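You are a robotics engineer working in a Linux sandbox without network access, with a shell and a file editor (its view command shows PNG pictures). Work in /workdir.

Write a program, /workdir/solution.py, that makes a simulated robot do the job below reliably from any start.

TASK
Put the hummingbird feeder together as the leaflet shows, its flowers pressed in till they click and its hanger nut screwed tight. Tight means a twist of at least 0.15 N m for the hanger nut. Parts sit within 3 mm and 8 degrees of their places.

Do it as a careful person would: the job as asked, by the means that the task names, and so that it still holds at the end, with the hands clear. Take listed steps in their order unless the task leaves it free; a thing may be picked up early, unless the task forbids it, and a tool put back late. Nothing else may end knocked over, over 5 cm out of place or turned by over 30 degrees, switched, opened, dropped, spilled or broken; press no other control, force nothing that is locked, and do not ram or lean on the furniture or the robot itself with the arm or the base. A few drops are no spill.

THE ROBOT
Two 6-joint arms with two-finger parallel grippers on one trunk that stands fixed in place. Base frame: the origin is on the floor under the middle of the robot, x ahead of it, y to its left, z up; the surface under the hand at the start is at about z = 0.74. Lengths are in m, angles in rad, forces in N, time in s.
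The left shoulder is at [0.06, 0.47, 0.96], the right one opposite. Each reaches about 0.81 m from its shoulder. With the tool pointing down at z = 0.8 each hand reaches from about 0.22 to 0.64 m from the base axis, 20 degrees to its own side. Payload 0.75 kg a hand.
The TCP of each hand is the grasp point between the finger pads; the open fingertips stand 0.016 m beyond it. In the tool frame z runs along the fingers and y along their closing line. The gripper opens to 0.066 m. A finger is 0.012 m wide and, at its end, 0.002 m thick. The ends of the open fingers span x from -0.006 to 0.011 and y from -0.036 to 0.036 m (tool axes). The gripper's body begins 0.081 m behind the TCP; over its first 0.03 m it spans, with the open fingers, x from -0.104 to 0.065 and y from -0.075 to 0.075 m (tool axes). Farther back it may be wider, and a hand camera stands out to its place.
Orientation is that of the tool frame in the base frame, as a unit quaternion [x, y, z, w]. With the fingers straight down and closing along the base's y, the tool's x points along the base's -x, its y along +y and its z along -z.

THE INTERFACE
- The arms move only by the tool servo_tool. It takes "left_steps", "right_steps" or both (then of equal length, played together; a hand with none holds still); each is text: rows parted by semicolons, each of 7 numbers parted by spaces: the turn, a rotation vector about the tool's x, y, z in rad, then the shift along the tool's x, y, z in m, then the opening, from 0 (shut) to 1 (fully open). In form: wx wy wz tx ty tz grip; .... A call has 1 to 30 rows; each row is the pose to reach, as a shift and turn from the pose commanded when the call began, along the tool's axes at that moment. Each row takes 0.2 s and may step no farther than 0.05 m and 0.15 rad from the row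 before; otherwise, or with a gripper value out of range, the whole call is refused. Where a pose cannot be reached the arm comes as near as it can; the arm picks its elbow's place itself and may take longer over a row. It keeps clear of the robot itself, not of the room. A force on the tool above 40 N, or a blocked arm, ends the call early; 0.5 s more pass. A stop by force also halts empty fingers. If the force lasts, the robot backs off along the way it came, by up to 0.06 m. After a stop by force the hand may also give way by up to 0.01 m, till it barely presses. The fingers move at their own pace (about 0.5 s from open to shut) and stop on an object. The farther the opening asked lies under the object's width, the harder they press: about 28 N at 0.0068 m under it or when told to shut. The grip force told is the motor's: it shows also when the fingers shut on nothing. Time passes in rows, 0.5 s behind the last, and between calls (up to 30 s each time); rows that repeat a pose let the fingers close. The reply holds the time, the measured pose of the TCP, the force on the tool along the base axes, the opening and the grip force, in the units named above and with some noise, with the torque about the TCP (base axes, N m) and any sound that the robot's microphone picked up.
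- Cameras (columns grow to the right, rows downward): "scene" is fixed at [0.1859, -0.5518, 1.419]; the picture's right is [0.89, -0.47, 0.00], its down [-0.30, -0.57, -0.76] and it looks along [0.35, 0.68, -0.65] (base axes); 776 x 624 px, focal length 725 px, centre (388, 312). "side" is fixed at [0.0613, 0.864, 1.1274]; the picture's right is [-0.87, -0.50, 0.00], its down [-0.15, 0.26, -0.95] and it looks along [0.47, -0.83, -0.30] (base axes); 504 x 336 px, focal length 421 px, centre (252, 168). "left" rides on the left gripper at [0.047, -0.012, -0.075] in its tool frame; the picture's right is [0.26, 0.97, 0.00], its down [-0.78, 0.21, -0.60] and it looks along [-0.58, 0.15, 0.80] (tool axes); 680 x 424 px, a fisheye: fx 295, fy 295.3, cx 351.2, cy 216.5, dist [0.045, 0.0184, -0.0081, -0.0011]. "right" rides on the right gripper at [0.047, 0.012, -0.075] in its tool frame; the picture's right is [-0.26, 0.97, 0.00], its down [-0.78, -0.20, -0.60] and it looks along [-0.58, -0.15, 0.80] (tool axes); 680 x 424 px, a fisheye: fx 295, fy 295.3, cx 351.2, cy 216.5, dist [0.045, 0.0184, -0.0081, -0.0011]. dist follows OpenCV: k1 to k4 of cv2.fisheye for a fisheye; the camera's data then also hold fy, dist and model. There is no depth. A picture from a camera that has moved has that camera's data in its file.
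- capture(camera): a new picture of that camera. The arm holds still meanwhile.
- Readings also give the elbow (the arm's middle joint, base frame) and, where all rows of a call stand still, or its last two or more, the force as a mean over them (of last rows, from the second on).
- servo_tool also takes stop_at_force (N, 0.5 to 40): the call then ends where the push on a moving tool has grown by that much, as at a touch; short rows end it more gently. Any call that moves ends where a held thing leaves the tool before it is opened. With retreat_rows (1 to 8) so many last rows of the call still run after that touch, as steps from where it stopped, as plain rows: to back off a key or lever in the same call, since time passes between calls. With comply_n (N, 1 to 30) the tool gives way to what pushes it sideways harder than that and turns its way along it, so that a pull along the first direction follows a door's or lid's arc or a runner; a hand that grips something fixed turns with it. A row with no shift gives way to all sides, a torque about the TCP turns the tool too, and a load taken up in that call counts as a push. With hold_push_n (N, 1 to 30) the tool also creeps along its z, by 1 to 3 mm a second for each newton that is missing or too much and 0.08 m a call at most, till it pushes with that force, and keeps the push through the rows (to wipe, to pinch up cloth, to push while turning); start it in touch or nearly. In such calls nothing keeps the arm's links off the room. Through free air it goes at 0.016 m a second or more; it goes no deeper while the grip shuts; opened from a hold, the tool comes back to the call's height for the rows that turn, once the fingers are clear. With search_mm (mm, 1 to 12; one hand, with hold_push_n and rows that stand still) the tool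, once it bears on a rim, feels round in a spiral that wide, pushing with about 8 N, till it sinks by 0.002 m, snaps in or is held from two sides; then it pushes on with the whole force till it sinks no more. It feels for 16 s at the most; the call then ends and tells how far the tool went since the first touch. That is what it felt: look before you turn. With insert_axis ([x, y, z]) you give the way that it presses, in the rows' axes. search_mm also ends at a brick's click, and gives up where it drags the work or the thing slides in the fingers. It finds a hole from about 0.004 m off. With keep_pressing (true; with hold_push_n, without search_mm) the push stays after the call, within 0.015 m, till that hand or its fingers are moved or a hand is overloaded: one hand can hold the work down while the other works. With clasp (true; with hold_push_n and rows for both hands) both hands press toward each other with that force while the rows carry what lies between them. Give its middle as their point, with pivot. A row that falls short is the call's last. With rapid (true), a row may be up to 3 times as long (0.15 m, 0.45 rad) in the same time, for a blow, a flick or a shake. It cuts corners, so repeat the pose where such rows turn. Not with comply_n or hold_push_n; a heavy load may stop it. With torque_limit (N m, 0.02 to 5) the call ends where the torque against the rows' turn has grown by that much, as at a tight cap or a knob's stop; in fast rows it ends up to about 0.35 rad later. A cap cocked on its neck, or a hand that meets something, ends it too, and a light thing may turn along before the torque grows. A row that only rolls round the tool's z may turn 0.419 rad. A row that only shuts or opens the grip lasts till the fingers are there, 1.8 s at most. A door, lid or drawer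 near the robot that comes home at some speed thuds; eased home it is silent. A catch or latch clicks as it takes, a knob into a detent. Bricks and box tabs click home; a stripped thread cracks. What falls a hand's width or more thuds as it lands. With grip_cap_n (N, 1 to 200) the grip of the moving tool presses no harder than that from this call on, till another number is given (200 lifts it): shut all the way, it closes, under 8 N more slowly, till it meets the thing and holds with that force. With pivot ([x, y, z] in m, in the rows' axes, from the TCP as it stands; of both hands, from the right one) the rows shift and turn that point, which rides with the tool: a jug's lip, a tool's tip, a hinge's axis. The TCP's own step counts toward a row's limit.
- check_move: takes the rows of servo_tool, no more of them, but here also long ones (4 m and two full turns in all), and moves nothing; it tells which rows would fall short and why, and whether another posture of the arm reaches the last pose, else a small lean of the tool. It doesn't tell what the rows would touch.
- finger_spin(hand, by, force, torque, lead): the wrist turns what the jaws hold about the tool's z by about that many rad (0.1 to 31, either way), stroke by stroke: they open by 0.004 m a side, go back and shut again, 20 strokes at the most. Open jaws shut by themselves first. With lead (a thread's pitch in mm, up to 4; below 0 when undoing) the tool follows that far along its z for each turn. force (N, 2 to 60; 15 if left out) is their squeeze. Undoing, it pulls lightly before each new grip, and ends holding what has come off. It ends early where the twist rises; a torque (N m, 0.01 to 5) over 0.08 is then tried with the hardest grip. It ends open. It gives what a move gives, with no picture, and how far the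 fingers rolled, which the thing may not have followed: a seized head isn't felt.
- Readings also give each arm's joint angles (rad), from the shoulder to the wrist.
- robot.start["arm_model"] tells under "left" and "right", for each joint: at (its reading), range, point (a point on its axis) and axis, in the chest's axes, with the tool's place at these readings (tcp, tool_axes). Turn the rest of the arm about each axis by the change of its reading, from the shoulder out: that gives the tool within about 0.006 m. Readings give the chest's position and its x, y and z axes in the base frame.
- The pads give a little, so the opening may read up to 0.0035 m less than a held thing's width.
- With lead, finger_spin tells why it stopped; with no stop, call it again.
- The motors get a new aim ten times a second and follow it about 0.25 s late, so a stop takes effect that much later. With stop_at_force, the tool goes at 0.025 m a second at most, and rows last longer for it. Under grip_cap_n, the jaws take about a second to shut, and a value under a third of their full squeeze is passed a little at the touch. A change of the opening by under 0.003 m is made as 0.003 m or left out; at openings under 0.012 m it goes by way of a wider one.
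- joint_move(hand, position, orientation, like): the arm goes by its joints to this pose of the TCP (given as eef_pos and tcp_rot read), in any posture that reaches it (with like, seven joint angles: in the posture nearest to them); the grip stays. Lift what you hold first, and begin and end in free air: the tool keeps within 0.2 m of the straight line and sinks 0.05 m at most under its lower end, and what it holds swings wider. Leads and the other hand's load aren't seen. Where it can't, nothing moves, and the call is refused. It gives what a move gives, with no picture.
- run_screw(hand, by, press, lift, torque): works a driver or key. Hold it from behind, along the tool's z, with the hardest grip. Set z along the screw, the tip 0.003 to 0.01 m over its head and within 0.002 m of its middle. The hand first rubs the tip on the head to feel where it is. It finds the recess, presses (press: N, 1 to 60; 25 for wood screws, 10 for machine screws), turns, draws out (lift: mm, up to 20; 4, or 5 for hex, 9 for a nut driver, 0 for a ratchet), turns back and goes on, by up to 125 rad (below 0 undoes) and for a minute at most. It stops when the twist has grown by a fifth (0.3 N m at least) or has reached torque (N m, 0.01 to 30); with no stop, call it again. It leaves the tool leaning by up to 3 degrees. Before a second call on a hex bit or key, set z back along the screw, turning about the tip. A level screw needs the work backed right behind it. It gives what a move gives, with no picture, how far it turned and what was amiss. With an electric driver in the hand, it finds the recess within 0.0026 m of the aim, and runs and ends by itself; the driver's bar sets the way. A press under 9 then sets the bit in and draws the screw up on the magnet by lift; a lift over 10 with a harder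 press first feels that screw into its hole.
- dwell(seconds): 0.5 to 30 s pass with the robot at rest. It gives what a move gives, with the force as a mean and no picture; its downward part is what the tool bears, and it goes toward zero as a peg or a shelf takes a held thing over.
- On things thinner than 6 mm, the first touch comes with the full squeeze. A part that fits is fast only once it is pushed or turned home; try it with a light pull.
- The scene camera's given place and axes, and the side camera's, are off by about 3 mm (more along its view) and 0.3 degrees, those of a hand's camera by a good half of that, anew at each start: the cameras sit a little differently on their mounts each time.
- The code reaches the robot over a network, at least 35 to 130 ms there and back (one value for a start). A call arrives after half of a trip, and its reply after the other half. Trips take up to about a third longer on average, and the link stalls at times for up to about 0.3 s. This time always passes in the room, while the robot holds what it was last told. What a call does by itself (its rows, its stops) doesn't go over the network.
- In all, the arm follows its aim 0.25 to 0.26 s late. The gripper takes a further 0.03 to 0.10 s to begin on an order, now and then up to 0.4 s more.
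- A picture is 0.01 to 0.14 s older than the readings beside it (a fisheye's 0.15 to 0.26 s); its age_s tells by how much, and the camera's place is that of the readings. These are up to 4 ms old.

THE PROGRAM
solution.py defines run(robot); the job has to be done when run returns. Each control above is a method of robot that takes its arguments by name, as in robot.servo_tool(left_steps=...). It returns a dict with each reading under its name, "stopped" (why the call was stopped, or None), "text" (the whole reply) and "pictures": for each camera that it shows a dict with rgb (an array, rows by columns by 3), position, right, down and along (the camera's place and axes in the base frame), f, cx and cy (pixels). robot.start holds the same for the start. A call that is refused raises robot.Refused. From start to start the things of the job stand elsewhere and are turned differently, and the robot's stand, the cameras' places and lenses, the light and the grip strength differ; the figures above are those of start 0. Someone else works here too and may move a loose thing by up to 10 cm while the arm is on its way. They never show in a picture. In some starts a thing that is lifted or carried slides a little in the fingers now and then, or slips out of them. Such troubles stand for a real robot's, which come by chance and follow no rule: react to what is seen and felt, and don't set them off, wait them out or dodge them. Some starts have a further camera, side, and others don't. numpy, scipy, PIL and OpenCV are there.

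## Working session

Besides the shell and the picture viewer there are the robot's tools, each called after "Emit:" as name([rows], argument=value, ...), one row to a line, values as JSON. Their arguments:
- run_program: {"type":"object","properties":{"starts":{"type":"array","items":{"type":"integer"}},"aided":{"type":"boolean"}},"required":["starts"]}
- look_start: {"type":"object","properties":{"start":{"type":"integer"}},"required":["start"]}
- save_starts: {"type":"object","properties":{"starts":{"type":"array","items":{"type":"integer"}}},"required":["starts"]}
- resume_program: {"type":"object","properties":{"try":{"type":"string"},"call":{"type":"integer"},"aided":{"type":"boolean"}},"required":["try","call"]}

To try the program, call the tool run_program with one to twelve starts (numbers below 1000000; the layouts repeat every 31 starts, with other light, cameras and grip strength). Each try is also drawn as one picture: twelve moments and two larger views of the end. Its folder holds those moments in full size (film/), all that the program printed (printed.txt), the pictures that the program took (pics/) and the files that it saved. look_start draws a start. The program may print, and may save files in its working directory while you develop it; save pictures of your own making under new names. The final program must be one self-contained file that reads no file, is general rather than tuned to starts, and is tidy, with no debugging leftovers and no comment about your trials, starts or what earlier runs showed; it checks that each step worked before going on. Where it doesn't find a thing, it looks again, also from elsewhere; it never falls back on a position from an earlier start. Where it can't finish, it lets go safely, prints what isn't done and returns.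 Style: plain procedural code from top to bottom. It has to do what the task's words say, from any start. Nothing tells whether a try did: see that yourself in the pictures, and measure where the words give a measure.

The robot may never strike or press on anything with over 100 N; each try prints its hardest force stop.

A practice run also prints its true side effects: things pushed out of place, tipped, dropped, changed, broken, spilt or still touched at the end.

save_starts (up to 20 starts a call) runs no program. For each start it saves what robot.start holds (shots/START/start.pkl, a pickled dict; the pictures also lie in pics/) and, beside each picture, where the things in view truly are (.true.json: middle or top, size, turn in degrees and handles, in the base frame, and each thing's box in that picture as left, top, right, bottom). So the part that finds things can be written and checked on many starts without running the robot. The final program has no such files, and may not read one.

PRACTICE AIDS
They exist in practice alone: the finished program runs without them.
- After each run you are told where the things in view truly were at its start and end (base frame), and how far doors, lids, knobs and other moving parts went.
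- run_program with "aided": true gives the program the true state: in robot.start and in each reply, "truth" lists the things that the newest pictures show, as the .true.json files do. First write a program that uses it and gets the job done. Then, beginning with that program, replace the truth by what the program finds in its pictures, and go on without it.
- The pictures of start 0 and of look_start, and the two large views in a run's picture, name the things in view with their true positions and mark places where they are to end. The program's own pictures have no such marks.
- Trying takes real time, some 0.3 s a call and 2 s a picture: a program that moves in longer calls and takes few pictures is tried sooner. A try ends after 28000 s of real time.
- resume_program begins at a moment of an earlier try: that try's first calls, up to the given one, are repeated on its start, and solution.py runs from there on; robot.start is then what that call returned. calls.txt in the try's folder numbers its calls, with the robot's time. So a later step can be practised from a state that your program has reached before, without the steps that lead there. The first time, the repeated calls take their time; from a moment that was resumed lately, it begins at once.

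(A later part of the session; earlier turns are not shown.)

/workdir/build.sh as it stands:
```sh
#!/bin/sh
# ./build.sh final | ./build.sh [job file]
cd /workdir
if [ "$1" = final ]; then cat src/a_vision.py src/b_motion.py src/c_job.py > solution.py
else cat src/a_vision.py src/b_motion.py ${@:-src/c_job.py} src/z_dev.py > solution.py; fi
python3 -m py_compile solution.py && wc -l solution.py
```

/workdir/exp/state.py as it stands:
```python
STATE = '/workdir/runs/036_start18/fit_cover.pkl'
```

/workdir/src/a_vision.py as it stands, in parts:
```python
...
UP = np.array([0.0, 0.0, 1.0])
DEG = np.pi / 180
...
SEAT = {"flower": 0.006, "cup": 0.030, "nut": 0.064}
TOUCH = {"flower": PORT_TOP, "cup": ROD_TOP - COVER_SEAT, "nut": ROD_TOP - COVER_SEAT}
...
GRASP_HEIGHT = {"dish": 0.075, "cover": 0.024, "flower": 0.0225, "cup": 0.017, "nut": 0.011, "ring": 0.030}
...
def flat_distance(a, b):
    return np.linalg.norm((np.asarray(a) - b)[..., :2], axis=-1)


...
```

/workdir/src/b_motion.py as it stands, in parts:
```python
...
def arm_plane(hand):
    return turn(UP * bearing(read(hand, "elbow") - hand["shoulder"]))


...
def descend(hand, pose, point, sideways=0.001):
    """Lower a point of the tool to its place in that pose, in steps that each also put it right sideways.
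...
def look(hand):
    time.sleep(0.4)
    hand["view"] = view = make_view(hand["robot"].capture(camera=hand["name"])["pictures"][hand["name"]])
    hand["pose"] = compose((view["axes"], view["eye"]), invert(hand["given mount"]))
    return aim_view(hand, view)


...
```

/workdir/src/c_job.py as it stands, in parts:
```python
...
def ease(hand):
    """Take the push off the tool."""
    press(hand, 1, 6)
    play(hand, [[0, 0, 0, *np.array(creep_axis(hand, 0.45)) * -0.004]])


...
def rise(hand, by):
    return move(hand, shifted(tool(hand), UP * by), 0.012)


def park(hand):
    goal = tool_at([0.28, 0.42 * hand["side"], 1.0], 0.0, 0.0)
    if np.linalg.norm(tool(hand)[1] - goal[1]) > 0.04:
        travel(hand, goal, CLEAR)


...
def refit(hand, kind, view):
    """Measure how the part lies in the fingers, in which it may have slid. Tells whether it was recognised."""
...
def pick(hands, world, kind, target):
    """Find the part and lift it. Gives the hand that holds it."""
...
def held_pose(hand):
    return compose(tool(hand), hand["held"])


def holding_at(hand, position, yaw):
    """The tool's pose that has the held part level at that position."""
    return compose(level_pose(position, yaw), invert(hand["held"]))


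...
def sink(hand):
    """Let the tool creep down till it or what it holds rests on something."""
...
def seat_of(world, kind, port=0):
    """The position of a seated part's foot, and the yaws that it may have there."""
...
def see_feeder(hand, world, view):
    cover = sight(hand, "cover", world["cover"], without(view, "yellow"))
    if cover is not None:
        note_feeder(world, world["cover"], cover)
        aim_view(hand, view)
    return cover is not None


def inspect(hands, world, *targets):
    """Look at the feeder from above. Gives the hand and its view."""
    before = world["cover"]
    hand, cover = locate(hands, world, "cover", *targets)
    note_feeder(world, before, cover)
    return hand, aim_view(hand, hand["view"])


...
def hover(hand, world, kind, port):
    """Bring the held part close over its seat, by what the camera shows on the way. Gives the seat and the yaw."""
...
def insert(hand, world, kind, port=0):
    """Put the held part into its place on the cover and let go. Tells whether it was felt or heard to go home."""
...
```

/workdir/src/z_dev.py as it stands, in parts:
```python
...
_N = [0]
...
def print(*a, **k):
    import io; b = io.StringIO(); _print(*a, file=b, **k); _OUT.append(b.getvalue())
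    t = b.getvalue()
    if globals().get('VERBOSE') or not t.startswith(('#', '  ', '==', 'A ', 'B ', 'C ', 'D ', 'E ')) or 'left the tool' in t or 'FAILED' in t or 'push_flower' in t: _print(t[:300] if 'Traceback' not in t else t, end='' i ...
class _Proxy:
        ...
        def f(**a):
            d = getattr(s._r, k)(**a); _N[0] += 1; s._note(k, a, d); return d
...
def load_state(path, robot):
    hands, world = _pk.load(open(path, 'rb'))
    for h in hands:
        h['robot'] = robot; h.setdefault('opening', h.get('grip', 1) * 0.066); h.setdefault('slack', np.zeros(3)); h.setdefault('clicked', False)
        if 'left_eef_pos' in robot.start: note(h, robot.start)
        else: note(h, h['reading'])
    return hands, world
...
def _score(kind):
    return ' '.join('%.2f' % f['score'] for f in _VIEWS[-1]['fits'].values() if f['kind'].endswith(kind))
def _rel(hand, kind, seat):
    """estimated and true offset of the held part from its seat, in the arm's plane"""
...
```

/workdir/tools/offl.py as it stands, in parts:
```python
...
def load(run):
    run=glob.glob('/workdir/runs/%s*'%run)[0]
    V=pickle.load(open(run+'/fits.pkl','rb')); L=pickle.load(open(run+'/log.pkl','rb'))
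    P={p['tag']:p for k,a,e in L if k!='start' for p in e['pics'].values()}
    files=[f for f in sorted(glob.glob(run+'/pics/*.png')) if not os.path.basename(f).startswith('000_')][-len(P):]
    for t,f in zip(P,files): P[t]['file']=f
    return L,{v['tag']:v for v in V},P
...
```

```bash
cd /workdir; grep -E "VAR|reach flower|hover|lowered|servo_tool" runs/038_start18/dev.txt | cut -c1-200
```

```text
#20  reach flower tilt 10 [1.1 0.7 7.5] sc 0.73 0.20
#34 VAR C True before sink [-1.5 -0.5 11.2] (0 steps, Fz 4) end [ 0.   0.4 -1.3] |  [ 0.3 -0.9  0. ] tilt 1 ERR flower [-0.3  1.4 -1.3]
#44 VAR D False before sink [-2.  -0.7 11.8] (0 steps, Fz 4) end [-1.3 -0.1  6.7] |  [-3.6 -3.   8. ] tilt 1 ERR flower [ 2.3  2.9 -1.3]
#55 VAR A False before sink [-0.6 -0.4 12.2] (0 steps, Fz 3) end [-0.5  0.1  4.4] |  [-1.3 -1.3  6. ] tilt 0 ERR flower [ 0.8  1.4 -1.6]
#65 VAR C False before sink [-0.8  0.1 11. ] (0 steps, Fz 3) end [ 1.4 -0.1  5.4] |  [-0.1 -3.6  7. ] tilt 1 ERR flower [ 1.4  3.6 -1.6]
#75 VAR D False before sink [-2.3  0.3 12. ] (0 steps, Fz 3) end [-1.9  0.3  6.6] |  [-3.2 -2.5  8. ] tilt 0 ERR flower [ 1.4  2.8 -1.4]
#80  hover est [ 0.4 -0.2 33.2] tilt 0.1 true [-1.2 -1.7 35. ] tilt 1 ERR flower [ 1.6  1.5 -1.8]
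#93  lowered flower False end [ 1.5 -0.7  5.2]
#98  hover est [ 2.6  1.2 33.9] tilt 0.2 true [ 1.8 -0.5 36. ] tilt 0 ERR flower [ 0.8  1.7 -2.1]
#107  lowered flower False end [ 1.6 -0.9  6.3]
   [108 servo_tool] the left tool went since the first touch: [0.0049, -0.0025, -0.0091] | heard: snap | stopped in row 5 (left hand): it sank and bears again, or is held from two sides; the commanded
#123  reach flower tilt 18 [ 2.6 -1.   8.8] sc 0.67
#138 VAR C True before sink [-2.3  0.3  9.3] (0 steps, Fz 0) end [-1.4  0.1 -0.3] |  [1.  0.5 0. ] tilt 0 ERR flower [-2.4 -0.4 -0.3]
#149 VAR D False before sink [-2.5 -0.6 10.6] (0 steps, Fz 2) end [-2.1 -0.7  7.1] |  [-1.1 -1.6  7. ] tilt 0 ERR flower [-1.   0.9  0.1]
#162 VAR A True before sink [-0.3 -0.8  9.4] (0 steps, Fz 3) end [ 1.  -1.3  0.2] |  [1.  0.1 0. ] tilt 0 ERR flower [-0.  -1.4  0.2]
#175 VAR C True before sink [-2.4  0.   9.5] (0 steps, Fz 1) end [-1.1 -0.1 -0.2] |  [1.  0.1 0. ] tilt 0 ERR flower [-2.1 -0.2 -0.2]
#185 VAR D True before sink [-2.7  0.  11.9] (0 steps, Fz 3) end [-1.3 -0.8 -0. ] |  [ 1.  -1.4  0. ] tilt 1 ERR flower [-2.3  0.5 -0. ]
#190  hover est [ 8.1  0.7 34.3] tilt 0.6 true [ 8.8  0.9 34. ] tilt 1 ERR flower [-0.7 -0.2  0.3]
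#197  lowered flower True end [0.2 0.2 0.4]
   [198 servo_tool] heard: snap
#216  reach flower tilt 30 [2.1 0.5 8.3] sc 0.53
#231 VAR C True before sink [-2.  -0.6  9.6] (0 steps, Fz 2) end [-0.5 -0.2  0.6] |  [-0.8 -0.   0. ] tilt 0 ERR flower [ 0.3 -0.2  0.6]
#242 VAR D True before sink [-2.3  0.1 11.8] (0 steps, Fz 1) end [-2.5  1.9  0.2] |  [-1.  -0.2  0. ] tilt 1 ERR flower [-1.4  2.   0.2]
#258 VAR A True before sink [-0.6  0.  10.6] (0 steps, Fz 4) end [0.8 1.8 0.1] |  [-0.2 -0.7  0. ] tilt 1 ERR flower [1.1 2.5 0.1]
#268 VAR C False before sink [-1.2 -0.4 10.9] (0 steps, Fz 4) end [-1.7 -0.7  7.7] |  [-1.8 -3.3  8. ] tilt 1 ERR flower [ 0.1  2.6 -0.3]
#279 VAR D True before sink [-2.5  0.3 11. ] (0 steps, Fz 2) end [-2.3  0.3  0.2] |  [ 0.  -2.1  0. ] tilt 1 ERR flower [-2.3  2.4  0.2]
#284  hover est [ 4.8  0.5 33.1] tilt 0.2 true [ 4.9 -1.4 34. ] tilt 1 ERR flower [-0.1  2.  -0.9]
#295  lowered flower True end [-1.1  2.1  0.1]
   [296 servo_tool] heard: snap
#313  reach flower tilt 8 [4.  0.9 7.8] sc 0.70
#326 VAR C False before sink [-1.5  1.5  9.5] (0 steps, Fz -2) end [-0.   2.1  8.8] |  [1.9 4.  7. ] tilt 2 ERR flower [-1.9 -1.9  1.8]
#338 VAR D True before sink [-1.7 -0.3 11.9] (0 steps, Fz -3) end [-0.2 -1.1  1.8] |  [ 0.6 -1.2  0. ] tilt 2 ERR flower [-0.8  0.1  1.8]
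#353 VAR A True before sink [-1.2  0.2  9.7] (0 steps, Fz 2) end [-2.9 -2.5  1. ] |  [1.3 0.1 0. ] tilt 2 ERR flower [-4.2 -2.5  1. ]
#368 VAR C True before sink [-2.2 -1.7  5.7] (0 steps, Fz 0) end [-2.  -1.7  1.1] |  [ 0.3 -0.3  0. ] tilt 2 ERR flower [-2.3 -1.4  1.1]
#389 VAR D False before sink [-3.5  0.4  8.9] (0 steps, Fz -2) end [-1.4  0.   7.5] |  [-0.   0.7  6. ] tilt 1 ERR flower [-1.4 -0.6  1.5]
#394  hover est [ 2.3  1.7 36.8] tilt 0.2 true [ 2.9  1.6 35. ] tilt 2 ERR flower [-0.6  0.1  1.8]
#408  lowered flower True end [ 0.8 -0.2  1.3]
   [409 servo_tool] heard: snap
   [414 servo_tool] right hand out of reach, approached as far as the arm can: row 2 (row 2: the arm is stretched; short by 0.011 m and 0.0 rad)
#426  reach flower tilt 18 [2.  0.7 8.7] sc 0.72
#440 VAR C True before sink [-2.4 -0.9  9.9] (0 steps, Fz 2) end [ 0.4 -1.9  0.2] |  [ 1.5  0.8 -1. ] tilt 4 ERR flower [-1.1 -2.7  1.2]
#458 VAR D True before sink [-3.  -0.2  9.1] (0 steps, Fz 1) end [-0.1 -1.4 -0.4] |  [ 1.   0.7 -1. ] tilt 4 ERR flower [-1.1 -2.1  0.6]
#471 VAR A False before sink [-0.2  1.1 10.1] (0 steps, Fz 2) end [4.6 0.3 7.8] |  [2.9 2.8 7. ] tilt 5 ERR flower [ 1.7 -2.5  0.8]
#483 VAR C True before sink [-1.4 -1.5 10.1] (0 steps, Fz 2) end [ 0.2 -1.2 -0.3] |  [ 1.1 -0.1 -1. ] tilt 5 ERR flower [-0.8 -1.1  0.7]
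#496 VAR D True before sink [-1.5 -0.  11.9] (0 steps, Fz 3) end [-0.8 -1.6 -0.2] |  [ 0.4 -0.2 -1. ] tilt 5 ERR flower [-1.2 -1.4  0.8]
#501  hover est [ 5.3  0.8 32.3] tilt 0.2 true [ 6.5  1.4 31. ] tilt 5 ERR flower [-1.2 -0.6  1.3]
#510  lowered flower False end [ 2.3 -0.2  6.8]
#515  hover est [ 4.5  0.3 37.2] tilt 0.5 true [ 5.2  2.  36. ] tilt 5 ERR flower [-0.7 -1.7  1.2]
#532  lowered flower True end [ 1.9 -1.6  0.3]
   [533 servo_tool] heard: snap
```

```bash
cd /workdir; python3 tools/ov.py 038_start18 view/a.png 2 4 270,110,440,260 80 98 284 501; ls runs/038_start18/pics | wc -l
```

```text
130
```

View /workdir/view/a.png

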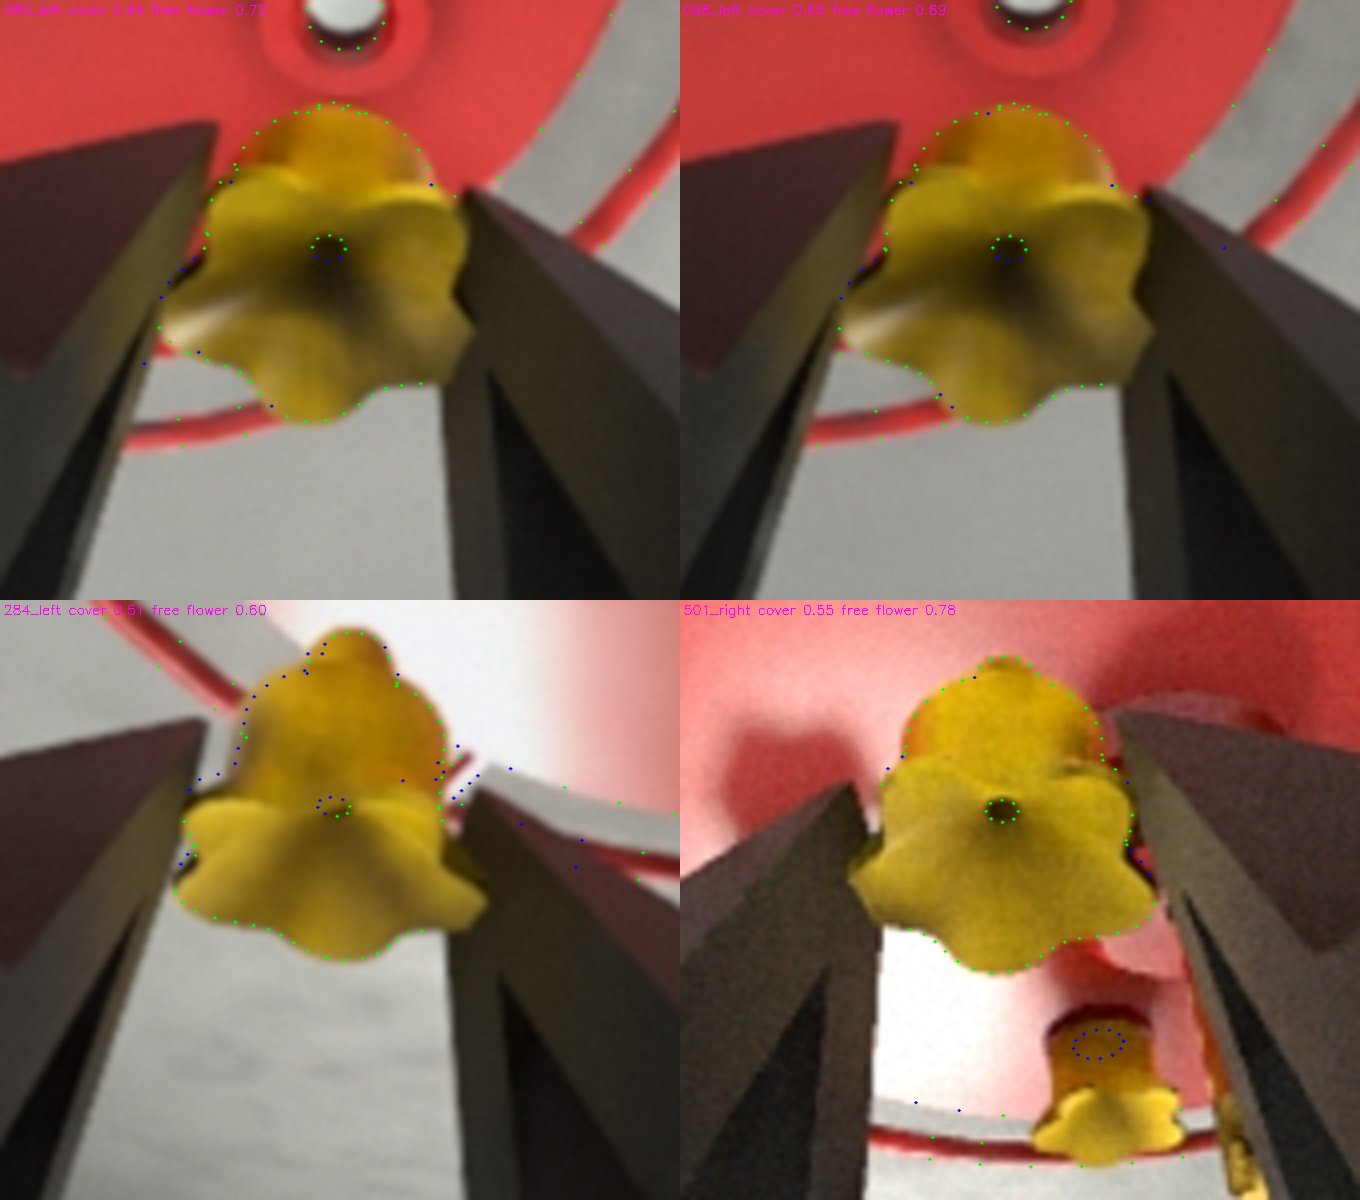

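```bash
cd /workdir; cat > exp/e_look.py <<'EOF'


def relook(hand, world, port, seat):
    """dead-reckoned and freshly seen offset of the flower from its seat"""
    A = arm_plane(hand); dead = (held_pose(hand)[1] - seat) @ A * 1e3
    h, w = dict(hand), dict(world)
    view = look(h); seen = see_feeder(h, w, view); refit(h, 'flower', view)
    s = seat_of(w, 'flower', port)[0]
    true = _rel(h, 'flower', s).split('true')[1].split('ERR')[0]
    return 'dead %s seen %s (%s dtilt %s) true%s' % (dead, (held_pose(h)[1] - s) @ A * 1e3, _score('cover'), (h['tilt'] - hand['tilt'])[:2] / DEG, true)


def run(robot):
    hands, world = load_state(STATE, robot)
    left, right = hands
    inspect([left], world); park(left); inspect([right], world)
    touch = TOUCH['flower'] - SEAT['flower']
    for port in sorted(range(5), key=lambda port: -flat_distance(seat_of(world, "flower", port)[0], right["shoulder"])):
        hand = pick(hands, world, "flower", seat_of(world, "flower", port)[0] + UP * GRASP_HEIGHT["flower"])
        for k in range(2):
            seat, yaw = hover(hand, world, 'flower', port)
            print('#%d LOOK %s hover %s tilt %s' % (_N[0], hand['name'], _rel(hand, 'flower', seat).split('ERR')[0], hand['tilt'][:2] / DEG))
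            aim = seat - arm_plane(hand)[:, 0] * 0.0012
            descend(hand, holding_at(hand, aim + UP * (touch + 0.003), yaw), hand['held'][1], 0.0008)
            print('#%d LOOK    low' % _N[0], relook(hand, world, port, seat))
            sink(hand)
            print('#%d LOOK    end' % _N[0], relook(hand, world, port, seat))
            ease(hand); rise(hand, 0.02)
        if not insert(hand, world, 'flower', port): print('insert failed')
EOF
./build.sh src/c_job.py exp/e_look.py exp/state.py
```

```text
1399 solution.py
```

Emit:
resume_program(try="036_start18", call=93, aided=true)

```text
start 18: the program ran to its end; ended at 668 s after 378 calls; force stops 0; side effects: none; picture: runs/039_start18/film.png
truly, at the start (base frame, m): feeder dish middle [0.524, 0.061, 0.789], turned -78.0 degrees; feeder cover middle [0.464, 0.345, 0.755], turned -109.0 degrees; ant moat cup middle [0.581, -0.11, 0.754], turned -105.0 degrees; flower port middle [0.375, -0.024, 0.761], turned -88.0 degrees; flower port middle [0.377, -0.071, 0.761], turned -88.0 degrees; flower port middle [0.378, -0.118, 0.761], turned -88.0 degrees; flower port middle [0.379, -0.165, 0.761], turned -88.0 degrees; flower port middle [0.38, -0.212, 0.761], turned -88.0 degrees; hanger nut middle [0.561, -0.189, 0.766], turned -55.0 degrees; flower holder middle [0.378, -0.118, 0.749], turned -88.0 degrees
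truly, at the end (base frame, m): feeder dish middle [0.28, 0.13, 0.789], turned -55.0 degrees; feeder cover middle [0.28, 0.13, 0.782], turned -143.0 degrees; ant moat cup middle [0.581, -0.11, 0.754], turned -105.0 degrees; flower port middle [0.311, 0.175, 0.784], turned -74.0 degrees; flower port middle [0.247, 0.173, 0.784], turned -70.0 degrees; flower port middle [0.331, 0.115, 0.784], turned 3.0 degrees; flower port middle [0.229, 0.113, 0.784], turned 4.0 degrees; flower port middle [0.281, 0.076, 0.784], turned 2.0 degrees; hanger nut middle [0.561, -0.189, 0.766], turned -55.0 degrees; flower holder middle [0.375, -0.118, 0.749], turned -89.0 degrees
END rel 0 dish -55
```

```bash
cd /workdir; grep -E "LOOK|reach flower|lowered|servo_tool" runs/039_start18/dev.txt | cut -c1-200
```

```text
#21  reach flower tilt 10 [ 2.6 -0.3  8.4] sc 0.77
#29 LOOK left hover est [ 1.  -0.7 31.8] tilt 0.6 true [ 0.6 -0.5 31. ] tilt 4  tilt [ 2.6 -1.7]
#36 LOOK    low dead [-1.7 -0.3 10.4] seen [-1.6 -0.1  9.6] (0.57 dtilt [-0.2 -0.1]) true [-3.   0.1  9. ] tilt 4 
#38 LOOK    end dead [-1.2 -0.2  7.8] seen [-2.1 -0.5  7. ] (0.59 dtilt [-0.2 -0.1]) true [-2.3 -0.6  7. ] tilt 5 
#44 LOOK left hover est [ 0.8 -0.2 33.5] tilt 0.4 true [ 1.5 -0.4 33. ] tilt 5  tilt [ 2.6 -1.7]
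#50 LOOK    low dead [-0.6  0.7 10. ] seen [-0.2  0.6  9.3] (0.58 dtilt [-0.2  0. ]) true [-0.6  0.3  9. ] tilt 5 
#53 LOOK    end dead [-0.1  0.3  0.4] seen [-1.5 -0.   1.6] (0.58 dtilt [-0.3 -0.1]) true [ 1.  -0.2 -1. ] tilt 5 
#64  lowered flower True end [ 1.  -0.6 -0.1]
   [66 servo_tool] heard: snap
#82  reach flower tilt 20 [ 2.4 -1.1  9.8] sc 0.58 0.19
#90 LOOK left hover est [-4.1  0.8 29.8] tilt 6.7 true [-0.4 -0.7 31. ] tilt 2  tilt [ 1.6 -1.5]
#95 LOOK    low dead [-0.8  0.4 11.5] seen [ 3.3 -3.6 14. ] (0.57 dtilt [-0.3  0.1]) true [ 2.3 -4.3 12. ] tilt 7 
#98 LOOK    end dead [-0.7 -0.3  5.4] seen [ 3.5 -4.9  8.2] (0.58 dtilt [-0.4  0.2]) true [ 1.8 -5.2  6. ] tilt 7 
#104 LOOK left hover est [-13.5   3.6  40.6] tilt 6.4 true [-10.5   4.4  38. ] tilt 5  tilt [ 3.1 -1.8]
#108 LOOK    low dead [-1.7 -0.2 11.5] seen [-0.  -1.3 12.2] (0.68 dtilt [-0.1  0.2]) true [ 1.5 -2.1 11. ] tilt 2 
#110 LOOK    end dead [0.4 0.2 6.5] seen [ 0.8 -0.4  7.3] (0.65 dtilt [0.  0.3]) true [ 2.3 -0.5  6. ] tilt 3 
#123  lowered flower True end [0.3 1.1 1.8]
   [124 servo_tool] heard: snap
#142  reach flower tilt 28 [2.1 1.  7.8] sc 0.59
#150 LOOK left hover est [ 0.2  1.5 32.9] tilt 0.4 true [ 0.4  1.  32. ] tilt 5  tilt [ 2.  -1.2]
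#155 LOOK    low dead [-1.3  0.3 11. ] seen [-1.9 -0.2  9.9] (0.41 dtilt [-0.6  0. ]) true [-2.  -1.1  9. ] tilt 5 
#157 LOOK    end dead [-0.9  0.5 11. ] seen [-1.6 -0.1  9.8] (0.42 dtilt [-0.6  0. ]) true [-2.  -1.1  9. ] tilt 5 
#163 LOOK left hover est [-0.  -1.5 32.2] tilt 0.4 true [ 0.6 -2.6 32. ] tilt 5  tilt [ 2.  -1.2]
#170 LOOK    low dead [-1.1  0.5 10.7] seen [-1.6 -0.3 10. ] (0.41 dtilt [-0.6 -0.1]) true [-1.2 -1.6  9. ] tilt 5 
#172 LOOK    end dead [-0.7  0.7 10.7] seen [-1.3 -0.3  9.9] (0.42 dtilt [-0.5 -0. ]) true [-1.1 -1.6  9. ] tilt 5 
#182  lowered flower False end [ 0.2  0.5 10.7]
#195  lowered flower False end [ 1.5  0.5 10.6]
   [196 servo_tool] the left tool went since the first touch: [0.0016, 0.0043, -0.0037]
#209  lowered flower False end [ 1.   1.2 10.8]
   [210 servo_tool] the left tool went since the first touch: [-0.0017, 0.0045, -0.0041]
#223  lowered flower False end [-0.1 -0.4  8.4]
   [224 servo_tool] the left tool went since the first touch: [-0.0002, 0.0013, -0.0079] | heard: snap | stopped in row 5 (left hand): it sank and bears again, or is held from two sides; the commanded
#241  reach flower tilt 8 [ 4.1 -0.6  8.8] sc 0.66
#249 LOOK right hover est [ 0.5 -1.  29.8] tilt 0.5 true [ 0.2 -1.5 30. ] tilt 0  tilt [-1.4  1.5]
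#262 LOOK    low dead [-2.4  0.5  8.2] seen [-0.6  1.5  7.7] (0.53 dtilt [-0.1  0.1]) true [-1.4  0.1  8. ] tilt 1 
#265 LOOK    end dead [-0.9  0.2 -0.3] seen [ 1.2  0.3 -0.7] (0.50 dtilt [0. 0.]) true [-0.1 -0.6  0. ] tilt 1 
#271 LOOK right hover est [ 8.8  1.  47.6] tilt 1.1 true [ 7.3 -0.9 47. ] tilt 1  tilt [-1.5  1.7]
#285 LOOK    low dead [-2.5 -0.1  8.5] seen [-2.1  1.4  8.3] (0.57 dtilt [ 0.  -0.2]) true [-2.2 -0.9  9. ] tilt 1 
#288 LOOK    end dead [-1.4  0.6 -0.2] seen [ 1.   0.6 -0.5] (0.51 dtilt [ 0.2 -0.2]) true [ 1.8 -0.9  0. ] tilt 1 
#301  lowered flower True end [ 0.3  0.4 -0.6]
   [302 servo_tool] heard: snap
   [307 servo_tool] right hand out of reach, approached as far as the arm can: row 4 (row 4: the arm is stretched; short by 0.018 m and 0.0 rad)
#324  reach flower tilt 12 [ 2.9 -0.4  9.9] sc 0.71
#332 LOOK right hover est [-0.3  0.7 33.6] tilt 0.1 true [ 0.2  0.9 33. ] tilt 0  tilt [-1.6  1.4]
#338 LOOK    low dead [-0.4  0.1 11.1] seen [ 1.   0.9 10.6] (0.45 dtilt [0.1 0.2]) true [ 1.2  1.3 11. ] tilt 0 
#341 LOOK    end dead [1.3 0.4 0.3] seen [ 0.4  0.4 -0.2] (0.46 dtilt [0. 0.]) true [1.2 1.3 0. ] tilt 1 
#347 LOOK right hover est [ 6.4 -0.8 37.1] tilt 0.4 true [ 7.8 -1.1 37. ] tilt 1  tilt [-1.6  1.5]
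#357 LOOK    low dead [-1.5  1.   9.8] seen [-0.4  1.6  9.5] (0.46 dtilt [ 0.1 -0. ]) true [1.3 1.5 9. ] tilt 1 
#360 LOOK    end dead [-0.7  0.3  0.3] seen [ 0.4  0.1 -0.2] (0.46 dtilt [-0. -0.]) true [ 1.1 -0.7  0. ] tilt 1 
#372  lowered flower True end [ 0.7 -0.1  0.1]
   [373 servo_tool] heard: snap
```

```bash
cd /workdir; python3 tools/port.py 039_start18 150 226 | grep -E "hold_push|capture" | cut -c1-170; python3 tools/ov.py 039_start18 view/a.png 2 2.6 220,60,480,280 90 95 157 172
```

```text
150 capture
156 capture
157 l tcp [ 76.6 379.4 811.8] F [0.3 0.4 6.5] w22.2 fl [-2.  -1.1] foot 782 tilt 5 cover [311. 129.] yaw -141 tilt 0 {'hold_push_n': 3}
158 capture
159 l tcp [ 76.5 379.3 811.8] F [0.4 0.5 3.8] w22.2 fl [-2.  -1.1] foot 782 tilt 5 cover [311. 129.] yaw -141 tilt 0 {'hold_push_n': 1}
163 capture
171 capture
172 l tcp [ 76.3 379.  811.9] F [-1.1  0.7  4.6] w22.2 fl [-1.1 -1.6] foot 782 tilt 5 cover [311. 130.] yaw -141 tilt 0 {'hold_push_n': 3}
173 capture
174 l tcp [ 76.2 379.  811.9] F [-4.5  0.9  4. ] w22.2 fl [-1.1 -1.6] foot 782 tilt 5 cover [311. 130.] yaw -141 tilt 0 {'hold_push_n': 1}
178 capture
182 l tcp [ 77.8 378.8 811.8] F [1.5 0.2 5.1] w21.8 fl [-0.3 -2.1] foot 782 tilt 5 cover [311. 130.] yaw -141 tilt 0 {'hold_push_n': 3}
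183 l tcp [ 77.8 378.8 811.8] F [0.4 0.5 5. ] w21.8 fl [-0.3 -2.1] foot 782 tilt 5 cover [311. 130.] yaw -141 tilt 0 {'hold_push_n': 1}
187 capture
195 l tcp [ 78.  378.3 811.7] F [3.  1.3 6.5] w21.8 fl [ 0.2 -1.2] foot 782 tilt 6 cover [310. 129.] yaw -141 tilt 0 {'hold_push_n': 3}
196 l tcp [ 77.  382.1 807.9] F [9.9 2.8 9.1] w21.5 fl [-0.6  5.1] foot 780 tilt 4 cover [306. 129.] yaw -141 tilt 0 {'hold_push_n': 17, 'search_mm': 5}
197 l tcp [ 77.3 383.7 808.1] F [ 6.2  3.9 25.4] w21.5 fl [-0.6  5.1] foot 780 tilt 6 cover [307. 129.] yaw -141 tilt 0 {'hold_push_n': 21}
198 l tcp [ 69.1 379.1 808. ] F [-7.2  1.2  4.8] w21.5 fl [-2.7  3.7] foot 780 tilt 4 cover [302. 130.] yaw -140 tilt 0 {'hold_push_n': 1}
202 capture
209 l tcp [ 62.  370.6 811.8] F [0.6 0.  5.2] w21.5 fl [-2.5 -3.7] foot 784 tilt 4 cover [300. 129.] yaw -139 tilt 0 {'hold_push_n': 3}
210 l tcp [ 56.9 371.4 807.8] F [0.5 2.8 8.7] w21.5 fl [-4.5  4.7] foot 780 tilt 5 cover [292. 128.] yaw -140 tilt 0 {'hold_push_n': 17, 'search_mm': 5}
211 l tcp [ 54.9 372.2 807.8] F [-1.2  0.1 22.9] w21.5 fl [-3.7  4.2] foot 780 tilt 5 cover [292. 128.] yaw -140 tilt 0 {'hold_push_n': 21}
212 l tcp [ 54.1 369.6 807.8] F [-7.4  1.4  4. ] w21.5 fl [-5.   3.8] foot 780 tilt 5 cover [290. 128.] yaw -140 tilt 0 {'hold_push_n': 1}
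216 capture
223 l tcp [ 43.3 364.  807. ] F [ 0.3 -0.6  5.2] w21.5 fl [ 1.9 -2.3] foot 779 tilt 3 cover [290. 128.] yaw -140 tilt 0 {'hold_push_n': 3}
224 l tcp [ 41.5 364.9 799. ] F [ 3.  -1.7  1.5] w21.5 fl [-0.6 -0.8] foot 771 tilt 2 cover [290. 127.] yaw -141 tilt 1 {'hold_push_n': 17, 'search_mm': 5}
225 l tcp [ 42.7 365.5 798.8] F [ 4.  -1.3  6. ] w21.5 fl [-0.6 -0.8] foot 772 tilt 2 cover [291. 126.] yaw -141 tilt 1 {'hold_push_n': 1}
```

View /workdir/view/a.png

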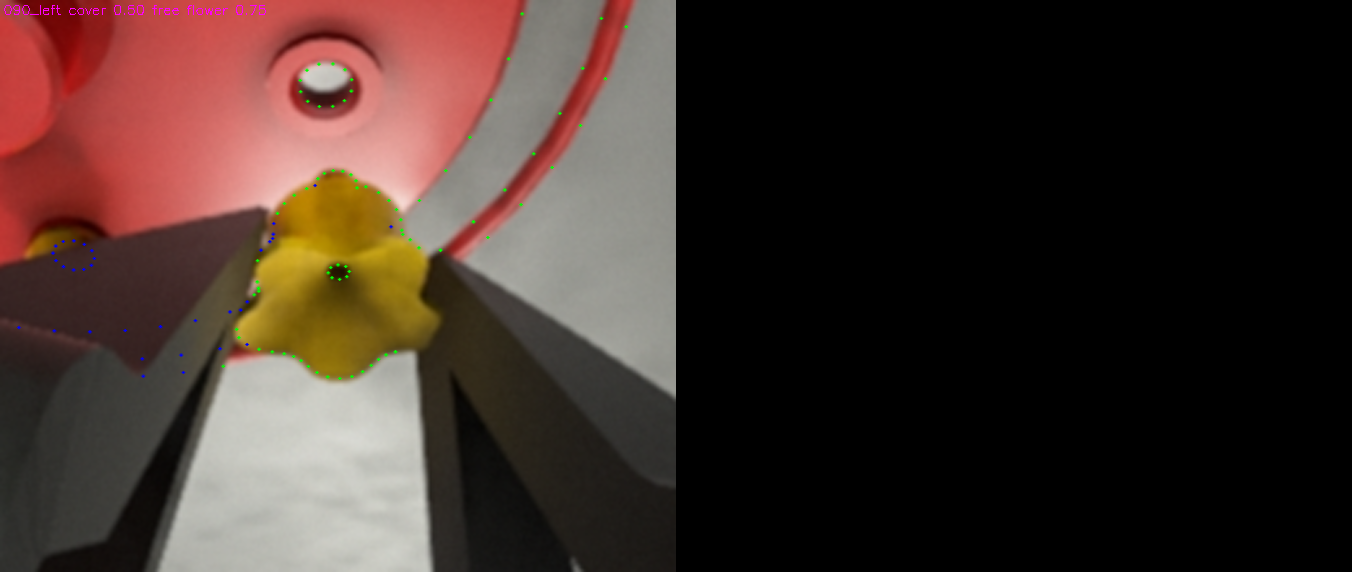

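```bash
cd /workdir; cat > tools/rodtip.py <<'EOF'
# rod tip in the tool frame at the end of each flower lowering
import sys,pickle,glob,re,numpy as np
from scipy.spatial.transform import Rotation as R
np.set_printoptions(precision=0,suppress=True,linewidth=220)
runs=sorted(sum([glob.glob('runs/%s*'%r) for r in sys.argv[1:]],[])); rows=[]
for run in runs:
    L=pickle.load(open(run+'/log.pkl','rb')); tilt={'left':np.zeros(3),'right':np.zeros(3)}
    for l in open(run+'/dev.txt'):
        m=re.match(r'#\d+ locate cover (\w+) .* tilt \[(.*)\]',l)
        if m: tilt[m.group(1)]=np.radians([*map(float,m.group(2).split()),0])
        m=re.match(r'#(\d+) +(?:lowered flower|VAR \w|LOOK    end) (\w+)',l)
        if not m: continue
        i=int(m.group(1))
        while L[i][0]!='servo_tool': i-=1
        k,a,e=L[i]; h='left' if 'left_steps' in a else 'right'; p=np.array(e[h+'_eef_pos']); T=e['truth']
        sh=np.array([.06,.47*(1 if h=='left' else -1),.96]); el=np.array(e[h+'_elbow'])-sh; A=R.from_rotvec([0,0,np.arctan2(el[1],el[0])]).as_matrix()
        M=R.from_rotvec(A@tilt[h]).as_matrix()@R.from_quat(e[h+'_tcp_rot']).as_matrix()
        c=[t for t in T if t['name']=='feeder cover'][0]; f=min([t for t in T if t['name']=='flower port'],key=lambda t:np.linalg.norm(np.array(t['centre'])-p))
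        pinch=np.array([*f['centre'][:2],f['foot_top_z'][0]+.0225]); q=(np.array([*c['centre'][:2],.838])-pinch)@M+[.003,0,.009]
        rows.append((run[5:],i,h[0],q*1e3,f['foot_top_z'][0]*1e3,np.degrees(np.arccos(-M[2,2]))))
rows.sort(key=lambda r:r[3][2])
for r in rows:
    if r[3][2]<-38 and r[3][0]>0 and abs(r[3][1])<32: print('%-12s %3d %s rod %s foot %.0f tilt %.0f'%r)
print(len(rows))
EOF
python3 tools/rodtip.py 033 035 036 037 038 039; cat tools/body.py | head -30
```

```text
035_start15  118 r rod [ 33.  14. -52.] foot 772 tilt 24
035_start13  118 r rod [ 34.   3. -52.] foot 773 tilt 25
036_start19  128 r rod [ 37.   1. -52.] foot 773 tilt 23
033_start8   145 l rod [ 39. -12. -49.] foot 773 tilt 20
035_start11  194 l rod [ 31. -26. -49.] foot 772 tilt 22
037_start17   70 r rod [ 42.   6. -48.] foot 773 tilt 18
035_start10  151 r rod [ 39.  16. -48.] foot 772 tilt 18
037_start17   40 r rod [ 42.   4. -48.] foot 773 tilt 18
037_start17  124 r rod [ 40.   5. -48.] foot 773 tilt 18
037_start17  143 r rod [ 41.   6. -48.] foot 773 tilt 18
037_start17   88 r rod [ 42.   5. -48.] foot 773 tilt 17
037_start17  112 r rod [ 42.   5. -48.] foot 773 tilt 18
035_start13  105 r rod [ 38.   2. -47.] foot 779 tilt 25
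035_start14  131 r rod [ 42. -13. -47.] foot 772 tilt 16
035_start12  113 r rod [ 42. -15. -47.] foot 772 tilt 15
035_start15  149 r rod [ 42.  17. -46.] foot 772 tilt 15
033_start9   112 r rod [ 43.  10. -46.] foot 773 tilt 15
035_start16  127 r rod [ 41. -18. -46.] foot 773 tilt 15
033_start6   109 r rod [ 40. -26. -44.] foot 772 tilt 13
035_start17  129 r rod [ 46.   4. -43.] foot 780 tilt 18
035_start17  115 r rod [ 48.   4. -42.] foot 781 tilt 18
037_start17   57 r rod [ 45.   4. -42.] foot 780 tilt 18
177
import sys,pickle,glob,numpy as np
from scipy.spatial.transform import Rotation as R
np.set_printoptions(precision=3,suppress=True,linewidth=200)
for f in sorted(glob.glob('runs/02[2-9]*/log.pkl')+glob.glob('runs/0[3-9]*/log.pkl')):
    L=pickle.load(open(f,'rb'))
    for i,(k,a,e) in enumerate(L):
        t=e.get('text','')
        if 'out of reach' in t:
            h='left' if 'left_steps' in a else 'right'
            M=R.from_quat(e[h+'_tcp_rot']).as_matrix()
            line=[l for l in t.split('\n') if 'out of reach' in l][0]
            print(f.split('/')[1],i,h,np.array(e[h+'_eef_pos']),'z',M[:,2],'x',M[:,0],'elb',np.array(e[h+'_elbow']),{x:v for x,v in a.items() if 'steps' not in x and x!='insert_axis'},line[line.find('(row'):][:110])
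```

```bash
cd /workdir; ls; cat build.sh; wc -l src/*.py
```

```text
__pycache__
build.sh
exp
pics
runs
shots
solution.py
src
src_028
src_029
src_035
start0
tools
view
#!/bin/sh
# ./build.sh final | ./build.sh [job file]
cd /workdir
if [ "$1" = final ]; then cat src/a_vision.py src/b_motion.py src/c_job.py > solution.py
else cat src/a_vision.py src/b_motion.py ${@:-src/c_job.py} src/z_dev.py > solution.py; fi
python3 -m py_compile solution.py && wc -l solution.py
  468 src/a_vision.py
  214 src/b_motion.py
  566 src/c_job.py
  121 src/z_dev.py
 1369 total
```

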